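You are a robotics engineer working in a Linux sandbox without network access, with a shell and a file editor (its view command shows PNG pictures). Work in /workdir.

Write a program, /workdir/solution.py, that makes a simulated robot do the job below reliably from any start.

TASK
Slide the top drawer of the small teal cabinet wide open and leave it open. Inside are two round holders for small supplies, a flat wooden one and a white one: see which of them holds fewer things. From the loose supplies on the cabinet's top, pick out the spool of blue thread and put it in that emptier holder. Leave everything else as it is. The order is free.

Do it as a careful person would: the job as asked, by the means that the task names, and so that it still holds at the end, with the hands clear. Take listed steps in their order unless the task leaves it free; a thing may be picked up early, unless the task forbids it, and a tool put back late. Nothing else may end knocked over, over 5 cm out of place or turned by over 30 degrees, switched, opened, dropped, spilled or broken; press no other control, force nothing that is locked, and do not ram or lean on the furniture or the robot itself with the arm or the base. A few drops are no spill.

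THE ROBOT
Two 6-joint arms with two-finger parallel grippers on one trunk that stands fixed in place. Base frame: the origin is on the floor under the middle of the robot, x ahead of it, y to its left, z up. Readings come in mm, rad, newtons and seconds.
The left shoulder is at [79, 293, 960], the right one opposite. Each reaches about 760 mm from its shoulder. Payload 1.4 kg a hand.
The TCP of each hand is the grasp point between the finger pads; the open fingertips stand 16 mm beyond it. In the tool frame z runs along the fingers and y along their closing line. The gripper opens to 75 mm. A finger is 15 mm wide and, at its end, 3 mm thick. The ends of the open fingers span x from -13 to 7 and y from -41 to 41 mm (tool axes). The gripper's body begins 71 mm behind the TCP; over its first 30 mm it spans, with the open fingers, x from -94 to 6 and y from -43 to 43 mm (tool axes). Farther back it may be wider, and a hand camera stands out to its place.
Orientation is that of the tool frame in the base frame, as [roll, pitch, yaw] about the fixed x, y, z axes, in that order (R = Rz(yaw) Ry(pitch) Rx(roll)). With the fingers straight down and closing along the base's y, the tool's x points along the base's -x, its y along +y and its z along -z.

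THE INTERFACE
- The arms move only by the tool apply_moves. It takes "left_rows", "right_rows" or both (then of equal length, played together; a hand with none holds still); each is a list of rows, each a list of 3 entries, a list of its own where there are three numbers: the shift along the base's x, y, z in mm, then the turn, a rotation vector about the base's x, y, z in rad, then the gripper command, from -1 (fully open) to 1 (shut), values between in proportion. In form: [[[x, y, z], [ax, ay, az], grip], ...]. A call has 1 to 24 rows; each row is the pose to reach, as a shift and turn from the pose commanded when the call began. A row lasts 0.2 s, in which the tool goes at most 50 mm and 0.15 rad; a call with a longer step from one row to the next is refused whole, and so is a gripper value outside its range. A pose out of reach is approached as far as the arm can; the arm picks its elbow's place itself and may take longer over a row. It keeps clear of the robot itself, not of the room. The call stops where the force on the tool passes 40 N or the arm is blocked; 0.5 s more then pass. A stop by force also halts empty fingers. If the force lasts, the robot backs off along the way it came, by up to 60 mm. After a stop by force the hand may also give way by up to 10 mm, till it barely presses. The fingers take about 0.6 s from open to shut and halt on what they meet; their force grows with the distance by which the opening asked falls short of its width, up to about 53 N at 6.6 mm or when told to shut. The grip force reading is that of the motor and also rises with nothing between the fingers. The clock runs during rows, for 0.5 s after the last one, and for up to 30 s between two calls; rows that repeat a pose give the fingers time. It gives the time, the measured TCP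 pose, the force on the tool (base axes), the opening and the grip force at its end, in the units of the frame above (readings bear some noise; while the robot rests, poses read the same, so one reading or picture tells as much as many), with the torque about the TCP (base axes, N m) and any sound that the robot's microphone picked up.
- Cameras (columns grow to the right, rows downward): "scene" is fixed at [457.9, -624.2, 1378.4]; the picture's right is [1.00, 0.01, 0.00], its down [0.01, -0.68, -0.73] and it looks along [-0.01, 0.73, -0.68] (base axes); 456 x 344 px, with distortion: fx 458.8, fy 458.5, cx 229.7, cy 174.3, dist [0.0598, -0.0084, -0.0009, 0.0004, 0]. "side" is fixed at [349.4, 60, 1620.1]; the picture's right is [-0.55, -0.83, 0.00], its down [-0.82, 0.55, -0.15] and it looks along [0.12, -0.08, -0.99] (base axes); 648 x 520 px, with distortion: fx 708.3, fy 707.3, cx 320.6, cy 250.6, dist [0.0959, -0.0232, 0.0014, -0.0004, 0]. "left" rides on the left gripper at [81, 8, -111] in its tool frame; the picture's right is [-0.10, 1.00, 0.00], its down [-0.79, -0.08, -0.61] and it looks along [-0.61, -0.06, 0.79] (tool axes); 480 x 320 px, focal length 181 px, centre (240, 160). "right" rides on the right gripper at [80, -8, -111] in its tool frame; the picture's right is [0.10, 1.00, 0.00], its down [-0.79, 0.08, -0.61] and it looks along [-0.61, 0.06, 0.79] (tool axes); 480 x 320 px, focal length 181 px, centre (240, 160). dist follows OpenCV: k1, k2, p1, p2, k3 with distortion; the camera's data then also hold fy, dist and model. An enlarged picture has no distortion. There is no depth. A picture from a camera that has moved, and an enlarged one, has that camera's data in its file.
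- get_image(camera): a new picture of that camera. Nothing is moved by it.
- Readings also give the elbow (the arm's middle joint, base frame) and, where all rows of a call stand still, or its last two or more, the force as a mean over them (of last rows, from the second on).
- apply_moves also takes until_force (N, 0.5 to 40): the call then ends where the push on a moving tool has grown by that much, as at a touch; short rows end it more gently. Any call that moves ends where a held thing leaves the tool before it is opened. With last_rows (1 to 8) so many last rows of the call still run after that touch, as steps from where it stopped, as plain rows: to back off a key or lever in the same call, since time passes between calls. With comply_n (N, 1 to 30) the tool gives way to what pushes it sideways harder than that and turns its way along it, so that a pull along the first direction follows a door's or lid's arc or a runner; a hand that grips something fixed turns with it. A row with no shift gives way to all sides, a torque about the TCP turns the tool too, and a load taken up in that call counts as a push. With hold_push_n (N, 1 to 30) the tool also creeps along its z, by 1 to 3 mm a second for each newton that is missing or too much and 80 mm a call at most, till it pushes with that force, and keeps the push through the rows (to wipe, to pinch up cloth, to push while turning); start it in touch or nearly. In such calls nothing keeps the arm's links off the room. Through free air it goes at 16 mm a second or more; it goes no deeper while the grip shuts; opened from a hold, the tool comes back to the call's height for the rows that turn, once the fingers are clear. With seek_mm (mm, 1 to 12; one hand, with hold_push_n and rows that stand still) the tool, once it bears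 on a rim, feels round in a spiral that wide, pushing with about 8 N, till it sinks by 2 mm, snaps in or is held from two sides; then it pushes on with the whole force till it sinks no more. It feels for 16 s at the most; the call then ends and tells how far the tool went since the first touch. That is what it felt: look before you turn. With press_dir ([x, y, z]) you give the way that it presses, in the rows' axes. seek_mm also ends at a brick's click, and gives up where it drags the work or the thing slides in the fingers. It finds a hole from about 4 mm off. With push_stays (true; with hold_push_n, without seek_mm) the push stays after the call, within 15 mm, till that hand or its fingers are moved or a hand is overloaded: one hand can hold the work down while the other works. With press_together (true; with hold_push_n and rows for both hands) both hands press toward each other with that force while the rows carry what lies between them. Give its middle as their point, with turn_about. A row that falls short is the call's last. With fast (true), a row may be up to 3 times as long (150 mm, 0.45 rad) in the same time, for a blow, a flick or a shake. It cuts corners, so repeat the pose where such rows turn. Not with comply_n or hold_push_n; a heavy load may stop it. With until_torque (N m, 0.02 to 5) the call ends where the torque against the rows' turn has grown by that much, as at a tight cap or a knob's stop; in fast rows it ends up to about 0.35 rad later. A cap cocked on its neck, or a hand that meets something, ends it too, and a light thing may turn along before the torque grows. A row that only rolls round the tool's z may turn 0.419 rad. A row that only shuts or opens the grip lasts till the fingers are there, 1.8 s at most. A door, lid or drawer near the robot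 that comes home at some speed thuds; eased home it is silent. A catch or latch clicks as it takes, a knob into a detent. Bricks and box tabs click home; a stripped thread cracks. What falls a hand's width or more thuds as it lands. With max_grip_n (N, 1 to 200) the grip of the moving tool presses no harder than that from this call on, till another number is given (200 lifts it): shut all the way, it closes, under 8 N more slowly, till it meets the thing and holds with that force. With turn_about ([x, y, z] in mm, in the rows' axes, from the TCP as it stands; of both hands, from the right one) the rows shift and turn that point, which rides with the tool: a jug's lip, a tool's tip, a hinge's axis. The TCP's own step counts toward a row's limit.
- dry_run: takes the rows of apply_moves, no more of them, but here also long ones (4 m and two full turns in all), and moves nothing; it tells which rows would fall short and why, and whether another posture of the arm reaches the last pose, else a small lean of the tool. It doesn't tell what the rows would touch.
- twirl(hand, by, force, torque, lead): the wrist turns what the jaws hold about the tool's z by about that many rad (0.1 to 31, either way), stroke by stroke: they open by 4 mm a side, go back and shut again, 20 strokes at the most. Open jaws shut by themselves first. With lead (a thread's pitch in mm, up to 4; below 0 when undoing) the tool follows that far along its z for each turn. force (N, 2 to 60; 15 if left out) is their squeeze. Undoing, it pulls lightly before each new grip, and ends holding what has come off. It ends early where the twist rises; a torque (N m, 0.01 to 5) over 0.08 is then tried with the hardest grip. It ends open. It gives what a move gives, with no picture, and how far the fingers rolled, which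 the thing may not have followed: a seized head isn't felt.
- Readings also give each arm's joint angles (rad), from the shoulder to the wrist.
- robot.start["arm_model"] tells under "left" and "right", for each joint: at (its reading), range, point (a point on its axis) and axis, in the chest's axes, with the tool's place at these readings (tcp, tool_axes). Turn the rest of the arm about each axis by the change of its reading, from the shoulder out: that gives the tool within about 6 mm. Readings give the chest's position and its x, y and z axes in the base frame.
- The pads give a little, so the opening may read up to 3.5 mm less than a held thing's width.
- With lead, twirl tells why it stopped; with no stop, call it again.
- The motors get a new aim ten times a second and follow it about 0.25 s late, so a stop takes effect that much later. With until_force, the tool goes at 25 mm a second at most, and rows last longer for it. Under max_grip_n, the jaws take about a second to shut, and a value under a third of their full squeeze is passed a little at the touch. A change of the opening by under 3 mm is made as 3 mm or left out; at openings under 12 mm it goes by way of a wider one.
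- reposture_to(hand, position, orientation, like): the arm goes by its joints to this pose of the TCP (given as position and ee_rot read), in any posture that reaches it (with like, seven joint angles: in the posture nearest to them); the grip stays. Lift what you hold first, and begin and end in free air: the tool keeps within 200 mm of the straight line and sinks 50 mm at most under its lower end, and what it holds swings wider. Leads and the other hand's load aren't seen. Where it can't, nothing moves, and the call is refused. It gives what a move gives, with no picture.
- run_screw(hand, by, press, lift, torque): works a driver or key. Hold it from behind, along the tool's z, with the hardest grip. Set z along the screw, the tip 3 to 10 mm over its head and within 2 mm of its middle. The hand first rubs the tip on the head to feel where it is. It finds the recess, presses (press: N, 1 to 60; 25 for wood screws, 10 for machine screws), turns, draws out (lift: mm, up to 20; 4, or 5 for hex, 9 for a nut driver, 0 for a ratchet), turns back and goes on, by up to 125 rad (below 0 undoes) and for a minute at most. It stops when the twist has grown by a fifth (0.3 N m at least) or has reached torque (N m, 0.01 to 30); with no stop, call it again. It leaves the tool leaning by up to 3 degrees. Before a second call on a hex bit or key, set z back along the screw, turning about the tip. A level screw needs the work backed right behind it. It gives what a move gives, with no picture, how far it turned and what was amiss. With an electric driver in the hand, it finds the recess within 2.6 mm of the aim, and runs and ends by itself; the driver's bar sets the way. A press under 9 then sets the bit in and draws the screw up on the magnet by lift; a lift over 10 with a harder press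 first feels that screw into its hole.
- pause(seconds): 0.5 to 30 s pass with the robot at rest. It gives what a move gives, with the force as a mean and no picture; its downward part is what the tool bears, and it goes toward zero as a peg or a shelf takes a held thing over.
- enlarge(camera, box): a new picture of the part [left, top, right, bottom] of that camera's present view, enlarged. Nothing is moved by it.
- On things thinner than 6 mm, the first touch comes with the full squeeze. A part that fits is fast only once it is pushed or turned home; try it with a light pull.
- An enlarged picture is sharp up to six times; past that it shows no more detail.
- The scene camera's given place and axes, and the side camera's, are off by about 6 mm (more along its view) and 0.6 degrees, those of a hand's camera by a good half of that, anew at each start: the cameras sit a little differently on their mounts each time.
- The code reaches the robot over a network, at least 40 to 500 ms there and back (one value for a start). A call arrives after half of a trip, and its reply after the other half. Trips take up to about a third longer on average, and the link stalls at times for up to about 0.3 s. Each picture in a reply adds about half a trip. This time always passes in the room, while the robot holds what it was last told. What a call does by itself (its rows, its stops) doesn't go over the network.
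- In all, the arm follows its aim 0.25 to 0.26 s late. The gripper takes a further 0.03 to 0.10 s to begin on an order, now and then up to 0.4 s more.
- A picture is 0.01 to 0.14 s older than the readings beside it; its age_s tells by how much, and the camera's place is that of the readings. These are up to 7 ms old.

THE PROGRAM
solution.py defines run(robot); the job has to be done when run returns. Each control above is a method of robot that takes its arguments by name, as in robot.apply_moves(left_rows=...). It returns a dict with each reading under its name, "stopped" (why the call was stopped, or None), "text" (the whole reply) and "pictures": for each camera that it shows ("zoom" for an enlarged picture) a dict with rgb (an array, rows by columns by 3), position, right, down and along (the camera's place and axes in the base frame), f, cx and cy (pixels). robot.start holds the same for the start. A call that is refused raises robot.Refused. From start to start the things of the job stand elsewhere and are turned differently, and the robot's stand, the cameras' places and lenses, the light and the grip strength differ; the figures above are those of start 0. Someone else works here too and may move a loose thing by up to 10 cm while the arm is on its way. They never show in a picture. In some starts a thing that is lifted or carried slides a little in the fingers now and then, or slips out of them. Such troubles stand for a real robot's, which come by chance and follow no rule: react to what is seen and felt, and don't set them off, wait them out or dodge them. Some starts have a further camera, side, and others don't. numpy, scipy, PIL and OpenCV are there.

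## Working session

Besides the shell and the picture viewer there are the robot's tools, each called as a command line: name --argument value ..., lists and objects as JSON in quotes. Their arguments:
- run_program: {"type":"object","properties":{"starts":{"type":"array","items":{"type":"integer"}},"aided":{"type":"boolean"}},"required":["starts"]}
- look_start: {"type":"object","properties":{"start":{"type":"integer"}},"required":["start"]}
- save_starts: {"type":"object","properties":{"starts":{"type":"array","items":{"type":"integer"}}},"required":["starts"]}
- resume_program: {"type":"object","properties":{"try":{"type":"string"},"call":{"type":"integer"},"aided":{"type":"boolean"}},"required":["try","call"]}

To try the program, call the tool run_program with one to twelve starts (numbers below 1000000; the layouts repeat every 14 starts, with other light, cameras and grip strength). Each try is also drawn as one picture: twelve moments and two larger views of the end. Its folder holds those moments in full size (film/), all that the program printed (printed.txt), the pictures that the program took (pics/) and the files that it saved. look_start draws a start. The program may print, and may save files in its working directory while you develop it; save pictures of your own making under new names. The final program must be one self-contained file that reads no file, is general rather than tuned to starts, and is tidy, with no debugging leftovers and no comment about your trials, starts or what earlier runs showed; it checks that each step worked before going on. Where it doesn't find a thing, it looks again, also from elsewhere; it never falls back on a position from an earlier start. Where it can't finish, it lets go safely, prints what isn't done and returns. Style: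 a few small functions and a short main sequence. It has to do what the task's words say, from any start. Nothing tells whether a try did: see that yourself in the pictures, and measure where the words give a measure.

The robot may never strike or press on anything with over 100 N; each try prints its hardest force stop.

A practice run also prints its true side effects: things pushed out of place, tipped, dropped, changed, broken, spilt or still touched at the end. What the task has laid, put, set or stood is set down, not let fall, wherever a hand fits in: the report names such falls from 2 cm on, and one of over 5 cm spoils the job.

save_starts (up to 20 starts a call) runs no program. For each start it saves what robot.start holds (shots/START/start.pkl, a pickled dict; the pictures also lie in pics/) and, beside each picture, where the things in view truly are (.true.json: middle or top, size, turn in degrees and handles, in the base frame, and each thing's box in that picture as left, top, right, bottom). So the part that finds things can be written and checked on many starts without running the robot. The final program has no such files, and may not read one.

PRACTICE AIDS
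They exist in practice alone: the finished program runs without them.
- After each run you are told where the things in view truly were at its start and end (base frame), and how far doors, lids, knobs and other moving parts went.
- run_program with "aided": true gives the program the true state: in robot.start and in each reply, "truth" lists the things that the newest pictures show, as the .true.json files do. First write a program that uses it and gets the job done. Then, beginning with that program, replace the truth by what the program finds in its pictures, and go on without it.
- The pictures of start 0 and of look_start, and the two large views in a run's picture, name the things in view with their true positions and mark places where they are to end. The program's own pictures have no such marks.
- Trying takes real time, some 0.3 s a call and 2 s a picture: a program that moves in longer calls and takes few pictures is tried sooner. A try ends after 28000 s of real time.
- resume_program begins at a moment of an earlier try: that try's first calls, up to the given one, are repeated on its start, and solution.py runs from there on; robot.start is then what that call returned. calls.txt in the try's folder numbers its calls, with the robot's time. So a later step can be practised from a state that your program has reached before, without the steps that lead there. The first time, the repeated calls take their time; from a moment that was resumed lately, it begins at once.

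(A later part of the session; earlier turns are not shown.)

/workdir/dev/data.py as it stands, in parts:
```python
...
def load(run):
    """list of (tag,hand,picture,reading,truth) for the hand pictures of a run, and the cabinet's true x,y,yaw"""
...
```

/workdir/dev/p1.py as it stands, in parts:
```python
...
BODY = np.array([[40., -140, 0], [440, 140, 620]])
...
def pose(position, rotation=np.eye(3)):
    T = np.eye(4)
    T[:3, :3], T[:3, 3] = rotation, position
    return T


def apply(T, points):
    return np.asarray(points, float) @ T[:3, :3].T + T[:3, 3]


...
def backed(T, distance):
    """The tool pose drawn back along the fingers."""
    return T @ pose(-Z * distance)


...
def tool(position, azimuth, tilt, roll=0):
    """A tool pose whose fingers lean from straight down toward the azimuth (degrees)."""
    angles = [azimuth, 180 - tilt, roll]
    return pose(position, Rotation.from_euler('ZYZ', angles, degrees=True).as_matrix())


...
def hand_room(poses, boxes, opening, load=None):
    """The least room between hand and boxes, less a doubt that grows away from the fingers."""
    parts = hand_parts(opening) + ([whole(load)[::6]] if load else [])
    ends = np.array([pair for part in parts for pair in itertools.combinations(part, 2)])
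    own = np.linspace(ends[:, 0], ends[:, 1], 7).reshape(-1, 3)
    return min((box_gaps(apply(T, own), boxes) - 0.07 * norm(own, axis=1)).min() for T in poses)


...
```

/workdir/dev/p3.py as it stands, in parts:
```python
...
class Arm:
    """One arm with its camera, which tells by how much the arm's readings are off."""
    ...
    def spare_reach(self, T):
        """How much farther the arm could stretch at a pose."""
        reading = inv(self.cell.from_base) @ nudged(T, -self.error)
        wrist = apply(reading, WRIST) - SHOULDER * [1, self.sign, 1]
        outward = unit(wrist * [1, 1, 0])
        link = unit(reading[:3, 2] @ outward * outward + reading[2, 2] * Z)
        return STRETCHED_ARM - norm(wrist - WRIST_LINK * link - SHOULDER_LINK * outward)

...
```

run_program --starts '[1012,1013,2016,2017,2018,2023,2024,2025,2026,2027,2028,2029]'

```text
start 1012: the program ran to its end; ended at 130 s after 95 calls; force stops 0; side effects: none; picture: runs/033_start1012/film.png
truly, at the start (base frame, mm): top stationery cabinet drawer middle [728.0, 10.0, 537.0], slid to 0.0 (shut 0.0, open 315.0); thread spool middle [647.0, 91.0, 641.0], turned 158.0 degrees; embossing folder lid middle [462.0, -325.0, 810.0], turned to -0.0 degrees (shut 0.0, open 78.0); press bed middle [466.0, -325.0, 804.0], slid to 0.0 (shut 0.0, open 165.0); cream note paper middle [305.0, -350.0, 760.0], its own corners [[251.0, -280.0, 760.0], [251.0, -420.0, 760.0], [359.0, -420.0, 760.0], [359.0, -280.0, 760.0]], 100% lying open; steel roller middle [550.0, -325.0, 829.0], turned to 0.0 degrees (shut 0.0, open 360.0); crank embossing press middle [550.0, -325.0, 822.0], turned -90.0 degrees; press crank middle [550.0, -427.0, 891.0], turned to 0.0 degrees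 (shut 0.0, open 360.0); eraser middle [729.0, -50.0, 626.0], turned -90.0 degrees
truly, at the end (base frame, mm): top stationery cabinet drawer middle [418.0, 10.0, 537.0], slid to 309.4 (shut 0.0, open 315.0); thread spool middle [384.0, -34.0, 545.0], turned 174.0 degrees; button dish middle [382.0, -35.0, 526.0], turned -90.0 degrees; cream note paper middle [305.0, -350.0, 760.0], its own corners [[251.0, -280.0, 760.0], [251.0, -420.0, 760.0], [359.0, -420.0, 760.0], [359.0, -280.0, 760.0]], 100% lying open; embossing folder lid middle [462.0, -325.0, 810.0], turned to -0.0 degrees (shut 0.0, open 78.0); press bed middle [466.0, -325.0, 804.0], slid to 0.0 (shut 0.0, open 165.0); steel roller middle [550.0, -325.0, 829.0], turned to 0.0 degrees (shut 0.0, open 360.0); press crank middle [550.0, -427.0, 891.0], turned to 0.0 degrees (shut 0.0, open 360.0); crank embossing press middle [550.0, -325.0, 822.0], turned -90.0 degrees
truly, parts that move: top stationery cabinet drawer slides from 0 (shut) to 315 (open) mm: 0 at the start, 0 to 309.4 on the way, 309.4 at the end; embossing folder lid turns from 0 (shut) to 78 (open) degrees: -0 at the start, -0 to -0 on the way, -0 at the end; press bed slides from 0 (shut) to 165 (open) mm: 0 at the start, 0 to 0 on the way, 0 at the end; steel roller turns from 0 (shut) to 360 (open) degrees: 0 at the start, 0 to 0 on the way, 0 at the end; press crank turns from 0 (shut) to 360 (open) degrees: 0 at the start, 0 to 0 on the way, 0 at the end; second stationery cabinet drawer slides from 0 (shut) to 315 (open) mm: 0 at the start, 0 to 0 on the way, 0 at the end; third stationery cabinet drawer slides from 0 (shut) to 315 (open) mm: 0 at the start, 0 to 0 on the way, 0 at the end; fourth stationery cabinet drawer slides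 from 0 (shut) to 315 (open) mm: 0 at the start, 0 to 0 on the way, 0 at the end
The wooden holder has 3 things, the white one 0.
Done: the drawer is open by 320 mm and the spool is in the white holder.

start 1013: the program ran to its end; ended at 103 s after 77 calls; force stops 0; side effects: none; picture: runs/033_start1013/film.png
truly, at the start (base frame, mm): top stationery cabinet drawer middle [628.0, -40.0, 537.0], slid to 0.0 (shut 0.0, open 315.0); thread spool middle [548.0, -16.0, 641.0], turned 17.0 degrees; embossing folder lid middle [362.0, -375.0, 810.0], turned to -0.0 degrees (shut 0.0, open 78.0); press bed middle [366.0, -375.0, 804.0], slid to 0.0 (shut 0.0, open 165.0); steel roller middle [450.0, -375.0, 829.0], turned to 0.0 degrees (shut 0.0, open 360.0); crank embossing press middle [450.0, -375.0, 822.0], turned -90.0 degrees; cream note paper middle [205.0, -400.0, 760.0], its own corners [[151.0, -330.0, 760.0], [151.0, -470.0, 760.0], [259.0, -470.0, 760.0], [259.0, -330.0, 760.0]], 100% lying open; eraser middle [624.0, -100.0, 626.0], turned -90.0 degrees; glue stick middle [704.0, -110.0, 668.0], turned -90.0 degrees; pink washi tape roll middle [714.0, 0.0, 627.0], turned -90.0 degrees
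truly, at the end (base frame, mm): top stationery cabinet drawer middle [319.0, -40.0, 537.0], slid to 308.3 (shut 0.0, open 315.0); thread spool middle [284.0, -85.0, 545.0], turned 17.0 degrees; button dish middle [283.0, -85.0, 526.0], turned -90.0 degrees; embossing folder lid middle [362.0, -375.0, 810.0], turned to -0.0 degrees (shut 0.0, open 78.0); press bed middle [366.0, -375.0, 804.0], slid to 0.0 (shut 0.0, open 165.0); steel roller middle [450.0, -375.0, 829.0], turned to 0.0 degrees (shut 0.0, open 360.0); crank embossing press middle [450.0, -375.0, 822.0], turned -90.0 degrees; cream note paper middle [205.0, -400.0, 760.0], its own corners [[151.0, -330.0, 760.0], [151.0, -470.0, 760.0], [259.0, -470.0, 760.0], [259.0, -330.0, 760.0]], 100% lying open; press crank middle [450.0, -477.0, 891.0], turned to 0.0 degrees (shut 0.0, open 360.0); punch lever middle [535.0, -630.0, 833.0], turned to -0.0 degrees (shut 0.0, open 15.0); punch catch drawer middle [499.0, -630.0, 767.0], slid to 0.0 (shut 0.0, open 100.0)
truly, parts that move: top stationery cabinet drawer slides from 0 (shut) to 315 (open) mm: 0 at the start, 0 to 308.3 on the way, 308.3 at the end; embossing folder lid turns from 0 (shut) to 78 (open) degrees: -0 at the start, -0 to -0 on the way, -0 at the end; press bed slides from 0 (shut) to 165 (open) mm: 0 at the start, 0 to 0 on the way, 0 at the end; steel roller turns from 0 (shut) to 360 (open) degrees: 0 at the start, 0 to 0 on the way, 0 at the end; second stationery cabinet drawer slides from 0 (shut) to 315 (open) mm: 0 at the start, 0 to 0 on the way, 0 at the end; third stationery cabinet drawer slides from 0 (shut) to 315 (open) mm: 0 at the start, 0 to 0 on the way, 0 at the end; fourth stationery cabinet drawer slides from 0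 (shut) to 315 (open) mm: 0 at the start, 0 to 0 on the way, 0 at the end; fifth stationery cabinet drawer slides from 0 (shut) to 315 (open) mm: 0 at the start, 0 to 0 on the way, 0 at the end
The wooden holder has 3 things, the white one 0.
Done: the drawer is open by 312 mm and the spool is in the white holder.

start 2016: the program ran to its end; ended at 129 s after 104 calls; force stops 0; side effects: none; picture: runs/033_start2016/film.png
truly, at the start (base frame, mm): top stationery cabinet drawer middle [678.0, -40.0, 537.0], slid to 0.0 (shut 0.0, open 315.0); thread spool middle [619.0, 67.0, 641.0], turned -17.0 degrees; embossing folder lid middle [412.0, -375.0, 810.0], turned to -0.0 degrees (shut 0.0, open 78.0); press bed middle [416.0, -375.0, 804.0], slid to 0.0 (shut 0.0, open 165.0); steel roller middle [500.0, -375.0, 829.0], turned to 0.0 degrees (shut 0.0, open 360.0); cream note paper middle [255.0, -400.0, 760.0], its own corners [[201.0, -330.0, 760.0], [201.0, -470.0, 760.0], [309.0, -470.0, 760.0], [309.0, -330.0, 760.0]], 100% lying open; crank embossing press middle [500.0, -375.0, 822.0], turned -90.0 degrees; eraser middle [620.0, -39.0, 626.0], turned -90.0 degrees; glue stick middle [700.0, -49.0, 668.0], turned -90.0 degrees
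truly, at the end (base frame, mm): top stationery cabinet drawer middle [370.0, -40.0, 537.0], slid to 307.4 (shut 0.0, open 315.0); thread spool middle [443.0, -48.0, 545.0], turned -32.0 degrees; button dish middle [444.0, -52.0, 526.0], turned 176.0 degrees; embossing folder lid middle [412.0, -375.0, 810.0], turned to -0.0 degrees (shut 0.0, open 78.0); press bed middle [416.0, -375.0, 804.0], slid to 0.0 (shut 0.0, open 165.0); cream note paper middle [255.0, -400.0, 760.0], its own corners [[201.0, -330.0, 760.0], [201.0, -470.0, 760.0], [309.0, -470.0, 760.0], [309.0, -330.0, 760.0]], 100% lying open; steel roller middle [500.0, -375.0, 829.0], turned to 0.0 degrees (shut 0.0, open 360.0); crank embossing press middle [500.0, -375.0, 822.0], turned -90.0 degrees; press crank middle [500.0, -477.0, 891.0], turned to 0.0 degrees (shut 0.0, open 360.0)
truly, parts that move: top stationery cabinet drawer slides from 0 (shut) to 315 (open) mm: 0 at the start, 0 to 307.4 on the way, 307.4 at the end; embossing folder lid turns from 0 (shut) to 78 (open) degrees: -0 at the start, -0 to -0 on the way, -0 at the end; press bed slides from 0 (shut) to 165 (open) mm: 0 at the start, 0 to 0 on the way, 0 at the end; steel roller turns from 0 (shut) to 360 (open) degrees: 0 at the start, 0 to 0 on the way, 0 at the end; second stationery cabinet drawer slides from 0 (shut) to 315 (open) mm: 0 at the start, 0 to 0 on the way, 0 at the end; third stationery cabinet drawer slides from 0 (shut) to 315 (open) mm: 0 at the start, 0 to 0 on the way, 0 at the end; fourth stationery cabinet drawer slides from 0 (shut) to 315 (open) mm: 0 at the start, 0 to 0 on the way, 0 at the end; fifth stationery cabinet drawer slides from 0 (shut) to 315 (open) mm: 0 at the start, 0 to 0 on the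 way, 0 at the end
The wooden holder has 3 things, the white one 0.
Done: the drawer is open by 311 mm and the spool is in the white holder.

start 2017: the program ran to its end; ended at 128 s after 78 calls; force stops 0; side effects: none; picture: runs/033_start2017/film.png
truly, at the start (base frame, mm): top stationery cabinet drawer middle [678.0, 10.0, 537.0], slid to 0.0 (shut 0.0, open 315.0); thread spool middle [584.0, 105.0, 641.0], turned 113.0 degrees; embossing folder lid middle [412.0, -325.0, 810.0], turned to -0.0 degrees (shut 0.0, open 78.0); press bed middle [416.0, -325.0, 804.0], slid to 0.0 (shut 0.0, open 165.0); steel roller middle [500.0, -325.0, 829.0], turned to 0.0 degrees (shut 0.0, open 360.0); crank embossing press middle [500.0, -325.0, 822.0], turned -90.0 degrees; cream note paper middle [255.0, -350.0, 760.0], its own corners [[201.0, -280.0, 760.0], [201.0, -420.0, 760.0], [309.0, -420.0, 760.0], [309.0, -280.0, 760.0]], 100% lying open; press crank middle [500.0, -427.0, 891.0], turned to 0.0 degrees (shut 0.0, open 360.0); eraser middle [620.0, -93.0, 626.0], turned -90.0 degrees; glue stick middle [700.0, -103.0, 668.0], turned -90.0 degrees; pink washi tape roll middle [710.0, 7.0, 627.0], turned -90.0 degrees
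truly, at the end (base frame, mm): top stationery cabinet drawer middle [374.0, 10.0, 537.0], slid to 304.1 (shut 0.0, open 315.0); thread spool middle [339.0, -31.0, 545.0], turned 113.0 degrees; button dish middle [337.0, -35.0, 526.0], turned -90.0 degrees; embossing folder lid middle [412.0, -325.0, 810.0], turned to -0.0 degrees (shut 0.0, open 78.0); press bed middle [416.0, -325.0, 804.0], slid to 0.0 (shut 0.0, open 165.0); cream note paper middle [255.0, -350.0, 760.0], its own corners [[201.0, -280.0, 760.0], [201.0, -420.0, 760.0], [309.0, -420.0, 760.0], [309.0, -280.0, 760.0]], 100% lying open; steel roller middle [500.0, -325.0, 829.0], turned to 0.0 degrees (shut 0.0, open 360.0); press crank middle [500.0, -427.0, 891.0], turned to 0.0 degrees (shut 0.0, open 360.0); crank embossing press middle [500.0, -325.0, 822.0], turned -90.0 degrees; punch lever middle [585.0, -580.0, 833.0], turned to -0.0 degrees (shut 0.0, open 15.0); punch catch drawer middle [549.0, -580.0, 767.0], slid to 0.0 (shut 0.0, open 100.0)
truly, parts that move: top stationery cabinet drawer slides from 0 (shut) to 315 (open) mm: 0 at the start, 0 to 304.1 on the way, 304.1 at the end; embossing folder lid turns from 0 (shut) to 78 (open) degrees: -0 at the start, -0 to -0 on the way, -0 at the end; press bed slides from 0 (shut) to 165 (open) mm: 0 at the start, 0 to 0 on the way, 0 at the end; steel roller turns from 0 (shut) to 360 (open) degrees: 0 at the start, 0 to 0 on the way, 0 at the end; press crank turns from 0 (shut) to 360 (open) degrees: 0 at the start, 0 to 0 on the way, 0 at the end; second stationery cabinet drawer slides from 0 (shut) to 315 (open) mm: 0 at the start, 0 to 0 on the way, 0 at the end; third stationery cabinet drawer slides from 0 (shut) to 315 (open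) mm: 0 at the start, 0 to 0 on the way, 0 at the end; fourth stationery cabinet drawer slides from 0 (shut) to 315 (open) mm: 0 at the start, 0 to 0 on the way, 0 at the end
The wooden holder has 3 things, the white one 0.
Done: the drawer is open by 307 mm and the spool is in the white holder.

start 2018: the program ran to its end; ended at 118 s after 89 calls; force stops 0; side effects: none; picture: runs/033_start2018/film.png
truly, at the start (base frame, mm): top stationery cabinet drawer middle [543.0, 415.0, 537.0], slid to 0.0 (shut 0.0, open 315.0); thread spool middle [530.0, 407.0, 641.0], turned 137.0 degrees; cream note paper middle [499.0, -138.0, 760.0], its own corners [[411.0, -127.0, 760.0], [510.0, -226.0, 760.0], [586.0, -149.0, 760.0], [487.0, -50.0, 760.0]], 100% lying open; embossing folder lid middle [592.0, -9.0, 810.0], turned to -0.0 degrees (shut 0.0, open 78.0); press bed middle [595.0, -6.0, 804.0], slid to 0.0 (shut 0.0, open 165.0); crank embossing press middle [654.0, 53.0, 822.0], turned -45.0 degrees
truly, at the end (base frame, mm): top stationery cabinet drawer middle [328.0, 201.0, 537.0], slid to 303.9 (shut 0.0, open 315.0); thread spool middle [417.0, 234.0, 545.0], turned 135.0 degrees; button dish middle [416.0, 239.0, 526.0], turned -134.0 degrees; cream note paper middle [499.0, -138.0, 760.0], its own corners [[411.0, -127.0, 760.0], [510.0, -226.0, 760.0], [586.0, -149.0, 760.0], [487.0, -50.0, 760.0]], 100% lying open; button middle [262.0, 234.0, 543.0], turned -45.0 degrees; button middle [275.0, 200.0, 543.0], turned -45.0 degrees; button middle [243.0, 210.0, 543.0], turned -45.0 degrees; lid middle [262.0, 213.0, 528.0], turned -45.0 degrees; embossing folder lid middle [592.0, -9.0, 810.0], turned to -0.0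 degrees (shut 0.0, open 78.0)
truly, parts that move: top stationery cabinet drawer slides from 0 (shut) to 315 (open) mm: 0 at the start, 0 to 303.9 on the way, 303.9 at the end; embossing folder lid turns from 0 (shut) to 78 (open) degrees: -0 at the start, -0 to -0 on the way, -0 at the end; press bed slides from 0 (shut) to 165 (open) mm: 0 at the start, 0 to 0 on the way, 0 at the end; second stationery cabinet drawer slides from 0 (shut) to 315 (open) mm: 0 at the start, 0 to 0 on the way, 0 at the end; third stationery cabinet drawer slides from 0 (shut) to 315 (open) mm: 0 at the start, 0 to 0 on the way, 0 at the end; fourth stationery cabinet drawer slides from 0 (shut) to 315 (open) mm: 0 at the start, 0 to 0 on the way, 0 at the end; fifth stationery cabinet drawer slides from 0 (shut) to 315 (open) mm: 0 at the start, 0 to 0 on the way, 0 at the end; press crank turns from 0 (shut) to 360 (open) degrees: 0 at the start, 0 to 0 on the way, 0 at the end
The wooden holder has 3 things, the white one 0.
Done: the drawer is open by 307 mm and the spool is in the white holder.

start 2023: the program ran to its end; ended at 115 s after 93 calls; force stops 0; side effects: none; picture: runs/033_start2023/film.png
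truly, at the start (base frame, mm): top stationery cabinet drawer middle [522.0, -507.0, 537.0], slid to 0.0 (shut 0.0, open 315.0); thread spool middle [597.0, -409.0, 641.0], turned -146.0 degrees; steel roller middle [159.0, -619.0, 829.0], turned to 0.0 degrees (shut 0.0, open 360.0); embossing folder lid middle [97.0, -557.0, 810.0], turned to -0.0 degrees (shut 0.0, open 78.0); press crank middle [87.0, -690.0, 891.0], turned to 0.0 degrees (shut 0.0, open 360.0); press bed middle [100.0, -559.0, 804.0], slid to 0.0 (shut 0.0, open 165.0); crank embossing press middle [159.0, -619.0, 822.0], turned -135.0 degrees; cream note paper middle [-32.0, -463.0, 760.0], its own corners [[-21.0, -375.0, 760.0], [-120.0, -474.0, 760.0], [-43.0, -551.0, 760.0], [56.0, -452.0, 760.0]], 100% lying open; lever circle punch middle [32.0, -852.0, 794.0], turned -135.0 degrees; blue washi tape roll middle [255.0, -891.0, 779.0], turned -135.0 degrees; wooden tape spindle middle [255.0, -891.0, 810.0], turned -135.0 degrees
truly, at the end (base frame, mm): top stationery cabinet drawer middle [303.0, -288.0, 537.0], slid to 309.7 (shut 0.0, open 315.0); thread spool middle [352.0, -358.0, 545.0], turned -142.0 degrees; button dish middle [354.0, -361.0, 526.0], turned 48.0 degrees; embossing folder lid middle [97.0, -557.0, 810.0], turned to -0.0 degrees (shut 0.0, open 78.0); press bed middle [100.0, -559.0, 804.0], slid to 0.0 (shut 0.0, open 165.0); steel roller middle [159.0, -619.0, 829.0], turned to 0.0 degrees (shut 0.0, open 360.0); crank embossing press middle [159.0, -619.0, 822.0], turned -135.0 degrees; cream note paper middle [-32.0, -463.0, 760.0], its own corners [[-21.0, -375.0, 760.0], [-120.0, -474.0, 760.0], [-43.0, -551.0, 760.0], [56.0, -452.0, 760.0]], 100%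 lying open; button middle [302.0, -236.0, 543.0], turned -135.0 degrees; button middle [336.0, -223.0, 543.0], turned -135.0 degrees; button middle [312.0, -203.0, 543.0], turned -135.0 degrees; lid middle [315.0, -223.0, 528.0], turned -135.0 degrees; press crank middle [87.0, -690.0, 891.0], turned to 0.0 degrees (shut 0.0, open 360.0)
truly, parts that move: top stationery cabinet drawer slides from 0 (shut) to 315 (open) mm: 0 at the start, 0 to 309.8 on the way, 309.7 at the end; steel roller turns from 0 (shut) to 360 (open) degrees: 0 at the start, 0 to 0 on the way, 0 at the end; embossing folder lid turns from 0 (shut) to 78 (open) degrees: -0 at the start, -0 to -0 on the way, -0 at the end; press crank turns from 0 (shut) to 360 (open) degrees: 0 at the start, 0 to 0 on the way, 0 at the end; press bed slides from 0 (shut) to 165 (open) mm: 0 at the start, 0 to 0 on the way, 0 at the end; second stationery cabinet drawer slides from 0 (shut) to 315 (open) mm: 0 at the start, 0 to 0 on the way, 0 at the end; third stationery cabinet drawer slides from 0 (shut) to 315 (open) mm: 0 at the start, 0 to 0 on the way, 0 at the end; fourth stationery cabinet drawer slides from 0 (shut) to 315 (open) mm: 0 at the start, 0 to 0 on the way, 0 at the end
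The wooden holder has 3 things, the white one 0.
Done: the drawer is open by 312 mm and the spool is in the white holder.

start 2024: the program ran to its end; ended at 140 s after 84 calls; force stops 0; side effects: none; picture: runs/033_start2024/film.png
truly, at the start (base frame, mm): top stationery cabinet drawer middle [678.0, -40.0, 537.0], slid to 0.0 (shut 0.0, open 315.0); thread spool middle [572.0, -28.0, 641.0], turned 85.0 degrees; embossing folder lid middle [412.0, -375.0, 810.0], turned to -0.0 degrees (shut 0.0, open 78.0); press bed middle [416.0, -375.0, 804.0], slid to 0.0 (shut 0.0, open 165.0); cream note paper middle [255.0, -400.0, 760.0], its own corners [[201.0, -330.0, 760.0], [201.0, -470.0, 760.0], [309.0, -470.0, 760.0], [309.0, -330.0, 760.0]], 100% lying open; steel roller middle [500.0, -375.0, 829.0], turned to 0.0 degrees (shut 0.0, open 360.0); crank embossing press middle [500.0, -375.0, 822.0], turned -90.0 degrees; press crank middle [500.0, -477.0, 891.0], turned to 0.0 degrees (shut 0.0, open 360.0); eraser middle [674.0, -100.0, 626.0], turned -90.0 degrees
truly, at the end (base frame, mm): top stationery cabinet drawer middle [368.0, -40.0, 537.0], slid to 309.4 (shut 0.0, open 315.0); thread spool middle [330.0, -86.0, 545.0], turned 54.0 degrees; button dish middle [332.0, -85.0, 526.0], turned -90.0 degrees; embossing folder lid middle [412.0, -375.0, 810.0], turned to -0.0 degrees (shut 0.0, open 78.0); press bed middle [416.0, -375.0, 804.0], slid to 0.0 (shut 0.0, open 165.0); cream note paper middle [255.0, -400.0, 760.0], its own corners [[201.0, -330.0, 760.0], [201.0, -470.0, 760.0], [309.0, -470.0, 760.0], [309.0, -330.0, 760.0]], 100% lying open; steel roller middle [500.0, -375.0, 829.0], turned to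 0.0 degrees (shut 0.0, open 360.0); crank embossing press middle [500.0, -375.0, 822.0], turned -90.0 degrees; press crank middle [500.0, -477.0, 891.0], turned to 0.0 degrees (shut 0.0, open 360.0)
truly, parts that move: top stationery cabinet drawer slides from 0 (shut) to 315 (open) mm: 0 at the start, 0 to 309.4 on the way, 309.4 at the end; embossing folder lid turns from 0 (shut) to 78 (open) degrees: -0 at the start, -0 to -0 on the way, -0 at the end; press bed slides from 0 (shut) to 165 (open) mm: 0 at the start, 0 to 0 on the way, 0 at the end; steel roller turns from 0 (shut) to 360 (open) degrees: 0 at the start, 0 to 0 on the way, 0 at the end; press crank turns from 0 (shut) to 360 (open) degrees: 0 at the start, 0 to 0 on the way, 0 at the end; second stationery cabinet drawer slides from 0 (shut) to 315 (open) mm: 0 at the start, 0 to 0 on the way, 0 at the end; third stationery cabinet drawer slides from 0 (shut) to 315 (open) mm: 0 at the start, 0 to 0 on the way, 0 at the end; fourth stationery cabinet drawer slides from 0 (shut) to 315 (open) mm: 0 at the start, 0 to 0 on the way, 0 at the end
The wooden holder has 3 things, the white one 0.
Done: the drawer is open by 310 mm and the spool is in the white holder.

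start 2025: the program ran to its end; ended at 123 s after 87 calls; force stops 0; side effects: none; picture: runs/033_start2025/film.png
truly, at the start (base frame, mm): top stationery cabinet drawer middle [678.0, 10.0, 537.0], slid to 0.0 (shut 0.0, open 315.0); thread spool middle [602.0, 15.0, 641.0], turned -80.0 degrees; embossing folder lid middle [412.0, -325.0, 810.0], turned to -0.0 degrees (shut 0.0, open 78.0); press bed middle [416.0, -325.0, 804.0], slid to 0.0 (shut 0.0, open 165.0); cream note paper middle [255.0, -350.0, 760.0], its own corners [[201.0, -280.0, 760.0], [201.0, -420.0, 760.0], [309.0, -420.0, 760.0], [309.0, -280.0, 760.0]], 100% lying open; steel roller middle [500.0, -325.0, 829.0], turned to 0.0 degrees (shut 0.0, open 360.0); crank embossing press middle [500.0, -325.0, 822.0], turned -90.0 degrees; press crank middle [500.0, -427.0, 891.0], turned to 0.0 degrees (shut 0.0, open 360.0); eraser middle [655.0, -50.0, 626.0], turned -90.0 degrees; glue stick middle [735.0, -60.0, 668.0], turned -90.0 degrees
truly, at the end (base frame, mm): top stationery cabinet drawer middle [369.0, 10.0, 537.0], slid to 308.8 (shut 0.0, open 315.0); thread spool middle [333.0, -35.0, 545.0], turned -65.0 degrees; button dish middle [332.0, -35.0, 526.0], turned -90.0 degrees; embossing folder lid middle [412.0, -325.0, 810.0], turned to -0.0 degrees (shut 0.0, open 78.0); press bed middle [416.0, -325.0, 804.0], slid to 0.0 (shut 0.0, open 165.0); cream note paper middle [255.0, -350.0, 760.0], its own corners [[201.0, -280.0, 760.0], [201.0, -420.0, 760.0], [309.0, -420.0, 760.0], [309.0, -280.0, 760.0]], 100% lying open; steel roller middle [500.0, -325.0, 829.0], turned to 0.0 degrees (shut 0.0, open 360.0); press crank middle [500.0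, -427.0, 891.0], turned to 0.0 degrees (shut 0.0, open 360.0); crank embossing press middle [500.0, -325.0, 822.0], turned -90.0 degrees; punch lever middle [585.0, -580.0, 833.0], turned to -0.0 degrees (shut 0.0, open 15.0); punch catch drawer middle [549.0, -580.0, 767.0], slid to 0.0 (shut 0.0, open 100.0)
truly, parts that move: top stationery cabinet drawer slides from 0 (shut) to 315 (open) mm: 0 at the start, 0 to 308.8 on the way, 308.8 at the end; embossing folder lid turns from 0 (shut) to 78 (open) degrees: -0 at the start, -0 to -0 on the way, -0 at the end; press bed slides from 0 (shut) to 165 (open) mm: 0 at the start, 0 to 0 on the way, 0 at the end; steel roller turns from 0 (shut) to 360 (open) degrees: 0 at the start, 0 to 0 on the way, 0 at the end; press crank turns from 0 (shut) to 360 (open) degrees: 0 at the start, 0 to 0 on the way, 0 at the end; second stationery cabinet drawer slides from 0 (shut) to 315 (open) mm: 0 at the start, 0 to 0 on the way, 0 at the end; third stationery cabinet drawer slides from 0 (shut) to 315 (open) mm: 0 at the start, 0 to 0 on the way, 0 at the end; fourth stationery cabinet drawer slides from 0 (shut) to 315 (open) mm: 0 at the start, 0 to 0 on the way, 0 at the end
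The wooden holder has 3 things, the white one 0.
Done: the drawer is open by 313 mm and the spool is in the white holder.

start 2026: the program ran to its end; ended at 107 s after 71 calls; force stops 0; side effects: none; picture: runs/033_start2026/film.png
truly, at the start (base frame, mm): top stationery cabinet drawer middle [678.0, 10.0, 537.0], slid to 0.0 (shut 0.0, open 315.0); thread spool middle [671.0, 23.0, 641.0], turned -27.0 degrees; embossing folder lid middle [412.0, -325.0, 810.0], turned to -0.0 degrees (shut 0.0, open 78.0); press bed middle [416.0, -325.0, 804.0], slid to 0.0 (shut 0.0, open 165.0); steel roller middle [500.0, -325.0, 829.0], turned to 0.0 degrees (shut 0.0, open 360.0); crank embossing press middle [500.0, -325.0, 822.0], turned -90.0 degrees; cream note paper middle [255.0, -350.0, 760.0], its own corners [[201.0, -280.0, 760.0], [201.0, -420.0, 760.0], [309.0, -420.0, 760.0], [309.0, -280.0, 760.0]], 100% lying open; press crank middle [500.0, -427.0, 891.0], turned to 0.0 degrees (shut 0.0, open 360.0); eraser middle [620.0, -15.0, 626.0], turned -90.0 degrees
truly, at the end (base frame, mm): top stationery cabinet drawer middle [369.0, 10.0, 537.0], slid to 308.3 (shut 0.0, open 315.0); thread spool middle [726.0, 4.0, 641.0], turned -31.0 degrees; button dish middle [333.0, -35.0, 526.0], turned -90.0 degrees; embossing folder lid middle [412.0, -325.0, 810.0], turned to -0.0 degrees (shut 0.0, open 78.0); press bed middle [416.0, -325.0, 804.0], slid to 0.0 (shut 0.0, open 165.0); cream note paper middle [255.0, -350.0, 760.0], its own corners [[201.0, -280.0, 760.0], [201.0, -420.0, 760.0], [309.0, -420.0, 760.0], [309.0, -280.0, 760.0]], 100% lying open; steel roller middle [500.0, -325.0, 829.0], turned to 0.0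 degrees (shut 0.0, open 360.0); press crank middle [500.0, -427.0, 891.0], turned to 0.0 degrees (shut 0.0, open 360.0); crank embossing press middle [500.0, -325.0, 822.0], turned -90.0 degrees
truly, parts that move: top stationery cabinet drawer slides from 0 (shut) to 315 (open) mm: 0 at the start, 0 to 308.3 on the way, 308.3 at the end; embossing folder lid turns from 0 (shut) to 78 (open) degrees: -0 at the start, -0 to -0 on the way, -0 at the end; press bed slides from 0 (shut) to 165 (open) mm: 0 at the start, 0 to 0 on the way, 0 at the end; steel roller turns from 0 (shut) to 360 (open) degrees: 0 at the start, 0 to 0 on the way, 0 at the end; press crank turns from 0 (shut) to 360 (open) degrees: 0 at the start, 0 to 0 on the way, 0 at the end; punch lever turns from 0 (shut) to 15 (open) degrees: -0 at the start, -0 to -0 on the way, -0 at the end; punch catch drawer slides from 0 (shut) to 100 (open) mm: 0 at the start, 0 to 0 on the way, 0 at the end; second stationery cabinet drawer slides from 0 (shut) to 315 (open) mm: 0 at the start, 0 to 0 on the way, 0 at the end
The wooden holder has 3 things, the white one 0.
Not done: putting the spool into the emptier holder (the spool is out of reach, or there is no room to take it).

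start 2027: the program ran to its end; ended at 184 s after 114 calls; force stops 0; side effects: none; picture: runs/033_start2027/film.png
truly, at the start (base frame, mm): top stationery cabinet drawer middle [728.0, -40.0, 537.0], slid to 0.0 (shut 0.0, open 315.0); thread spool middle [652.0, 75.0, 641.0], turned 152.0 degrees; embossing folder lid middle [462.0, -375.0, 810.0], turned to -0.0 degrees (shut 0.0, open 78.0); press bed middle [466.0, -375.0, 804.0], slid to 0.0 (shut 0.0, open 165.0); steel roller middle [550.0, -375.0, 829.0], turned to 0.0 degrees (shut 0.0, open 360.0); crank embossing press middle [550.0, -375.0, 822.0], turned -90.0 degrees; cream note paper middle [305.0, -400.0, 760.0], its own corners [[251.0, -330.0, 760.0], [251.0, -470.0, 760.0], [359.0, -470.0, 760.0], [359.0, -330.0, 760.0]], 100% lying open; press crank middle [550.0, -477.0, 891.0], turned to 0.0 degrees (shut 0.0, open 360.0); eraser middle [670.0, -57.0, 626.0], turned -90.0 degrees; glue stick middle [750.0, -67.0, 668.0], turned -90.0 degrees
truly, at the end (base frame, mm): top stationery cabinet drawer middle [426.0, -40.0, 537.0], slid to 302.0 (shut 0.0, open 315.0); thread spool middle [426.0, -88.0, 545.0], turned 121.0 degrees; button dish middle [425.0, -89.0, 526.0], turned -91.0 degrees; cream note paper middle [305.0, -400.0, 760.0], its own corners [[251.0, -330.0, 760.0], [251.0, -470.0, 760.0], [359.0, -470.0, 760.0], [359.0, -330.0, 760.0]], 100% lying open; embossing folder lid middle [462.0, -375.0, 810.0], turned to -0.0 degrees (shut 0.0, open 78.0); press bed middle [466.0, -375.0, 804.0], slid to 0.0 (shut 0.0, open 165.0); steel roller middle [550.0, -375.0, 829.0], turned to 0.0 degrees (shut 0.0, open 360.0); crank embossing press middle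 [550.0, -375.0, 822.0], turned -90.0 degrees; press crank middle [550.0, -477.0, 891.0], turned to 0.0 degrees (shut 0.0, open 360.0)
truly, parts that move: top stationery cabinet drawer slides from 0 (shut) to 315 (open) mm: 0 at the start, 0 to 302 on the way, 302 at the end; embossing folder lid turns from 0 (shut) to 78 (open) degrees: -0 at the start, -0 to -0 on the way, -0 at the end; press bed slides from 0 (shut) to 165 (open) mm: 0 at the start, 0 to 0 on the way, 0 at the end; steel roller turns from 0 (shut) to 360 (open) degrees: 0 at the start, 0 to 0 on the way, 0 at the end; press crank turns from 0 (shut) to 360 (open) degrees: 0 at the start, 0 to 0 on the way, 0 at the end; second stationery cabinet drawer slides from 0 (shut) to 315 (open) mm: 0 at the start, 0 to 0 on the way, 0 at the end; third stationery cabinet drawer slides from 0 (shut) to 315 (open) mm: 0 at the start, 0 to 0 on the way, 0 at the end; fourth stationery cabinet drawer slides from 0 (shut) to 315 (open) mm: 0 at the start, 0 to 0 on the way, 0 at the end
The wooden holder has 3 things, the white one 0.
Done: the drawer is open by 309 mm and the spool is in the white holder.

start 2028: the program ran to its end; ended at 112 s after 90 calls; force stops 0; side effects: none; picture: runs/033_start2028/film.png
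truly, at the start (base frame, mm): top stationery cabinet drawer middle [678.0, 10.0, 537.0], slid to 0.0 (shut 0.0, open 315.0); thread spool middle [577.0, -64.0, 641.0], turned 146.0 degrees; embossing folder lid middle [412.0, -325.0, 810.0], turned to -0.0 degrees (shut 0.0, open 78.0); press bed middle [416.0, -325.0, 804.0], slid to 0.0 (shut 0.0, open 165.0); cream note paper middle [255.0, -350.0, 760.0], its own corners [[201.0, -280.0, 760.0], [201.0, -420.0, 760.0], [309.0, -420.0, 760.0], [309.0, -280.0, 760.0]], 100% lying open; steel roller middle [500.0, -325.0, 829.0], turned to 0.0 degrees (shut 0.0, open 360.0); crank embossing press middle [500.0, -325.0, 822.0], turned -90.0 degrees; press crank middle [500.0, -427.0, 891.0], turned to 0.0 degrees (shut 0.0, open 360.0); eraser middle [620.0, -108.0, 626.0], turned -90.0 degrees; glue stick middle [700.0, -118.0, 668.0], turned -90.0 degrees; punch catch drawer middle [549.0, -580.0, 767.0], slid to 0.0 (shut 0.0, open 100.0); punch lever middle [585.0, -580.0, 833.0], turned to -0.0 degrees (shut 0.0, open 15.0)
truly, at the end (base frame, mm): top stationery cabinet drawer middle [367.0, 10.0, 537.0], slid to 310.9 (shut 0.0, open 315.0); thread spool middle [332.0, -32.0, 545.0], turned 147.0 degrees; button dish middle [330.0, -35.0, 526.0], turned -90.0 degrees; embossing folder lid middle [412.0, -325.0, 810.0], turned to -0.0 degrees (shut 0.0, open 78.0); press bed middle [416.0, -325.0, 804.0], slid to 0.0 (shut 0.0, open 165.0); cream note paper middle [255.0, -350.0, 760.0], its own corners [[201.0, -280.0, 760.0], [201.0, -420.0, 760.0], [309.0, -420.0, 760.0], [309.0, -280.0, 760.0]], 100% lying open; steel roller middle [500.0, -325.0, 829.0], turned to 0.0 degrees (shut 0.0, open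 360.0); press crank middle [500.0, -427.0, 891.0], turned to 0.0 degrees (shut 0.0, open 360.0); crank embossing press middle [500.0, -325.0, 822.0], turned -90.0 degrees; punch lever middle [585.0, -580.0, 833.0], turned to -0.0 degrees (shut 0.0, open 15.0); punch catch drawer middle [549.0, -580.0, 767.0], slid to 0.0 (shut 0.0, open 100.0)
truly, parts that move: top stationery cabinet drawer slides from 0 (shut) to 315 (open) mm: 0 at the start, 0 to 311 on the way, 310.9 at the end; embossing folder lid turns from 0 (shut) to 78 (open) degrees: -0 at the start, -0 to -0 on the way, -0 at the end; press bed slides from 0 (shut) to 165 (open) mm: 0 at the start, 0 to 0 on the way, 0 at the end; steel roller turns from 0 (shut) to 360 (open) degrees: 0 at the start, 0 to 0 on the way, 0 at the end; press crank turns from 0 (shut) to 360 (open) degrees: 0 at the start, 0 to 0 on the way, 0 at the end; punch catch drawer slides from 0 (shut) to 100 (open) mm: 0 at the start, 0 to 0 on the way, 0 at the end; punch lever turns from 0 (shut) to 15 (open) degrees: -0 at the start, -0 to -0 on the way, -0 at the end; second stationery cabinet drawer slides from 0 (shut) to 315 (open) mm: 0 at the start, 0 to 0 on the way, 0 at the end
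The wooden holder has 3 things, the white one 0.
Done: the drawer is open by 315 mm and the spool is in the white holder.

start 2029: the program ran to its end; ended at 129 s after 104 calls; force stops 0; side effects: none; picture: runs/033_start2029/film.png
truly, at the start (base frame, mm): top stationery cabinet drawer middle [678.0, 10.0, 537.0], slid to 0.0 (shut 0.0, open 315.0); thread spool middle [617.0, 133.0, 641.0], turned -99.0 degrees; embossing folder lid middle [412.0, -325.0, 810.0], turned to -0.0 degrees (shut 0.0, open 78.0); press bed middle [416.0, -325.0, 804.0], slid to 0.0 (shut 0.0, open 165.0); steel roller middle [500.0, -325.0, 829.0], turned to 0.0 degrees (shut 0.0, open 360.0); crank embossing press middle [500.0, -325.0, 822.0], turned -90.0 degrees; cream note paper middle [255.0, -350.0, 760.0], its own corners [[201.0, -280.0, 760.0], [201.0, -420.0, 760.0], [309.0, -420.0, 760.0], [309.0, -280.0, 760.0]], 100% lying open; press crank middle [500.0, -427.0, 891.0], turned to 0.0 degrees (shut 0.0, open 360.0); eraser middle [620.0, -86.0, 626.0], turned -90.0 degrees; glue stick middle [700.0, -96.0, 668.0], turned -90.0 degrees
truly, at the end (base frame, mm): top stationery cabinet drawer middle [370.0, 10.0, 537.0], slid to 307.4 (shut 0.0, open 315.0); thread spool middle [337.0, -34.0, 545.0], turned -108.0 degrees; button dish middle [334.0, -35.0, 526.0], turned -90.0 degrees; embossing folder lid middle [412.0, -325.0, 810.0], turned to -0.0 degrees (shut 0.0, open 78.0); press bed middle [416.0, -325.0, 804.0], slid to 0.0 (shut 0.0, open 165.0); cream note paper middle [255.0, -350.0, 760.0], its own corners [[201.0, -280.0, 760.0], [201.0, -420.0, 760.0], [309.0, -420.0, 760.0], [309.0, -280.0, 760.0]], 100% lying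 open; steel roller middle [500.0, -325.0, 829.0], turned to 0.0 degrees (shut 0.0, open 360.0); press crank middle [500.0, -427.0, 891.0], turned to 0.0 degrees (shut 0.0, open 360.0); crank embossing press middle [500.0, -325.0, 822.0], turned -90.0 degrees; punch lever middle [585.0, -580.0, 833.0], turned to -0.0 degrees (shut 0.0, open 15.0); punch catch drawer middle [549.0, -580.0, 767.0], slid to 0.0 (shut 0.0, open 100.0)
truly, parts that move: top stationery cabinet drawer slides from 0 (shut) to 315 (open) mm: 0 at the start, 0 to 307.5 on the way, 307.4 at the end; embossing folder lid turns from 0 (shut) to 78 (open) degrees: -0 at the start, -0 to -0 on the way, -0 at the end; press bed slides from 0 (shut) to 165 (open) mm: 0 at the start, 0 to 0 on the way, 0 at the end; steel roller turns from 0 (shut) to 360 (open) degrees: 0 at the start, 0 to 0 on the way, 0 at the end; press crank turns from 0 (shut) to 360 (open) degrees: 0 at the start, 0 to 0 on the way, 0 at the end; second stationery cabinet drawer slides from 0 (shut) to 315 (open) mm: 0 at the start, 0 to 0 on the way, 0 at the end; third stationery cabinet drawer slides from 0 (shut) to 315 (open) mm: 0 at the start, 0 to 0 on the way, 0 at the end; fourth stationery cabinet drawer slides from 0 (shut) to 315 (open) mm: 0 at the start, 0 to 0 on the way, 0 at the end
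The wooden holder has 3 things, the white one 0.
Done: the drawer is open by 308 mm and the spool is in the white holder.
```

```bash
cd /workdir; python3 - <<'E'
import numpy as np, solution as S
class C: pass
for side,sign in (('left',1),('right',-1)):
    arm=S.Arm.__new__(S.Arm); arm.sign=sign; arm.error=np.zeros(6); arm.cell=C()
    arm.cell.from_base=S.pose([-525,-10,0])
    c=S.apply(arm.cell.from_base,[726,4,641.5])
    for grips in (S.STANDING_GRIPS,[(19,15)],[(20,20)]):
        best=[]
        for az in range(-45,46,5):
            for tilt in range(30,81,5):
                for h,s in grips:
                    T=S.tool(c+S.Z*h,az,tilt)@S.pose([2,0,-s])
                    room=S.hand_room([T,S.backed(T,25)],S.BODY[None],42)
                    best.append((arm.spare_reach(T),room,az,tilt,h,s))
        print(side,np.round(max(best),1),np.round(max(b for b in best if b[1]>-5),1))
E
cd runs/033_start2026/pics; ls *.png | tail -14
```

```text
left [ -0.9 -40.9 -25.   75.   17.   10. ] [-16.1  -3.5 -25.   60.   17.   10. ]
left [  4.8 -37.6 -25.   75.   19.   15. ] [-10.8   1.  -25.   60.   19.   15. ]
left [ 10.1 -35.3 -25.   75.   20.   20. ] [ -5.7   4.5 -25.   60.   20.   20. ]
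right [ -3.9 -40.9  25.   75.   17.   10. ] [-19.3  -3.5  25.   60.   17.   10. ]
right [  1.8 -37.6  25.   75.   19.   15. ] [-13.9   1.   25.   60.   19.   15. ]
right [  7.1 -35.3  25.   75.   20.   20. ] [-8.8  4.5 25.  60.  20.  20. ]
057_zoom.png
061_left.png
062_zoom.png
065_left.png
066_zoom.png
068_left.png
071_left.png
076_right.png
077_zoom.png
078_zoom.png
081_right.png
082_zoom.png
083_zoom.png
086_right.png
```

View /workdir/runs/033_start2026/film.png

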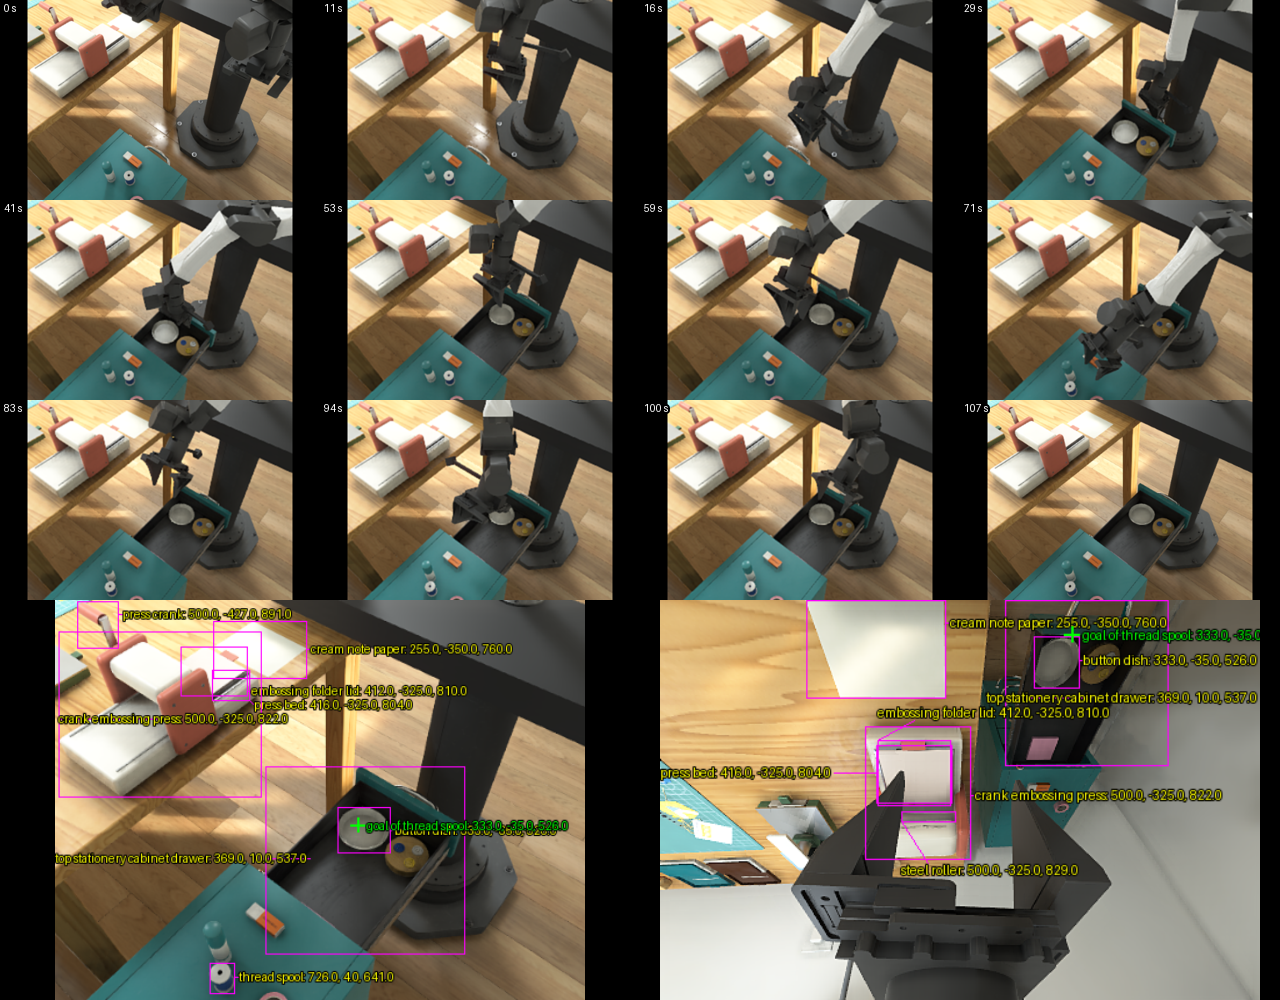

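```bash
cd /workdir; ls shots | head -3; python3 - <<'E'
import pickle,glob
s=pickle.load(open(sorted(glob.glob('shots/*/start.pkl'))[0],'rb'))
m=s['arm_model']['left']
for k,v in (m.items() if isinstance(m,dict) else enumerate(m)):
    if isinstance(v,list) and v and isinstance(v[0],dict):
        for j in v: print(j)
    else: print(k,v)
E
```

```text
0
1
10
at [0.34907, 0.43459, 0.0, 1.83661, 0.86376, 1.57464, 0.34784]
range [[-2.58309, 3.01942], [-1.53589, 2.05949], [0.0, 0.0], [0.03491, 3.05433], [-1.53589, 1.53589], [0.03491, 3.10669], [-2.05949, 2.05949]]
point [[60.0, 300.0, -40.9], [78.8, 293.1, 0.0], [78.8, 293.1, 0.0], [183.2, 255.1, 239.5], [395.6, 177.8, 127.4], [433.2, 164.2, 53.7], [396.3, 177.7, 18.1]]
axis [[0.0, 0.0, -1.0], [0.342, 0.9397, 0.0], [0.0, 0.0, 0.0], [0.342, 0.9397, 0.0], [0.342, 0.9397, 0.0], [0.9397, -0.342, 0.0066], [-0.0075, -0.0013, 1.0]]
slides [False, False, False, False, False, False, False]
tcp [353.3, 177.9, -113.2]
tool_axes [[-1.0, 0.0012, -0.0075], [0.0012, 1.0, 0.0013], [0.0075, 0.0013, -1.0]]
```

```bash
cd /workdir; cmp solution.py runs/033_start2029/solution.py && cmp solution.py runs/024_start1000/solution.py && echo "identical to the tested file"; grep -n -E "^import|^from|open\(|truth|pickle" solution.py; wc -l solution.py
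```

```text
identical to the tested file
6:import itertools
7:from collections import namedtuple
9:import cv2
10:import numpy as np
11:from scipy.optimize import least_squares
12:from scipy.spatial.transform import Rotation
973 solution.py
```

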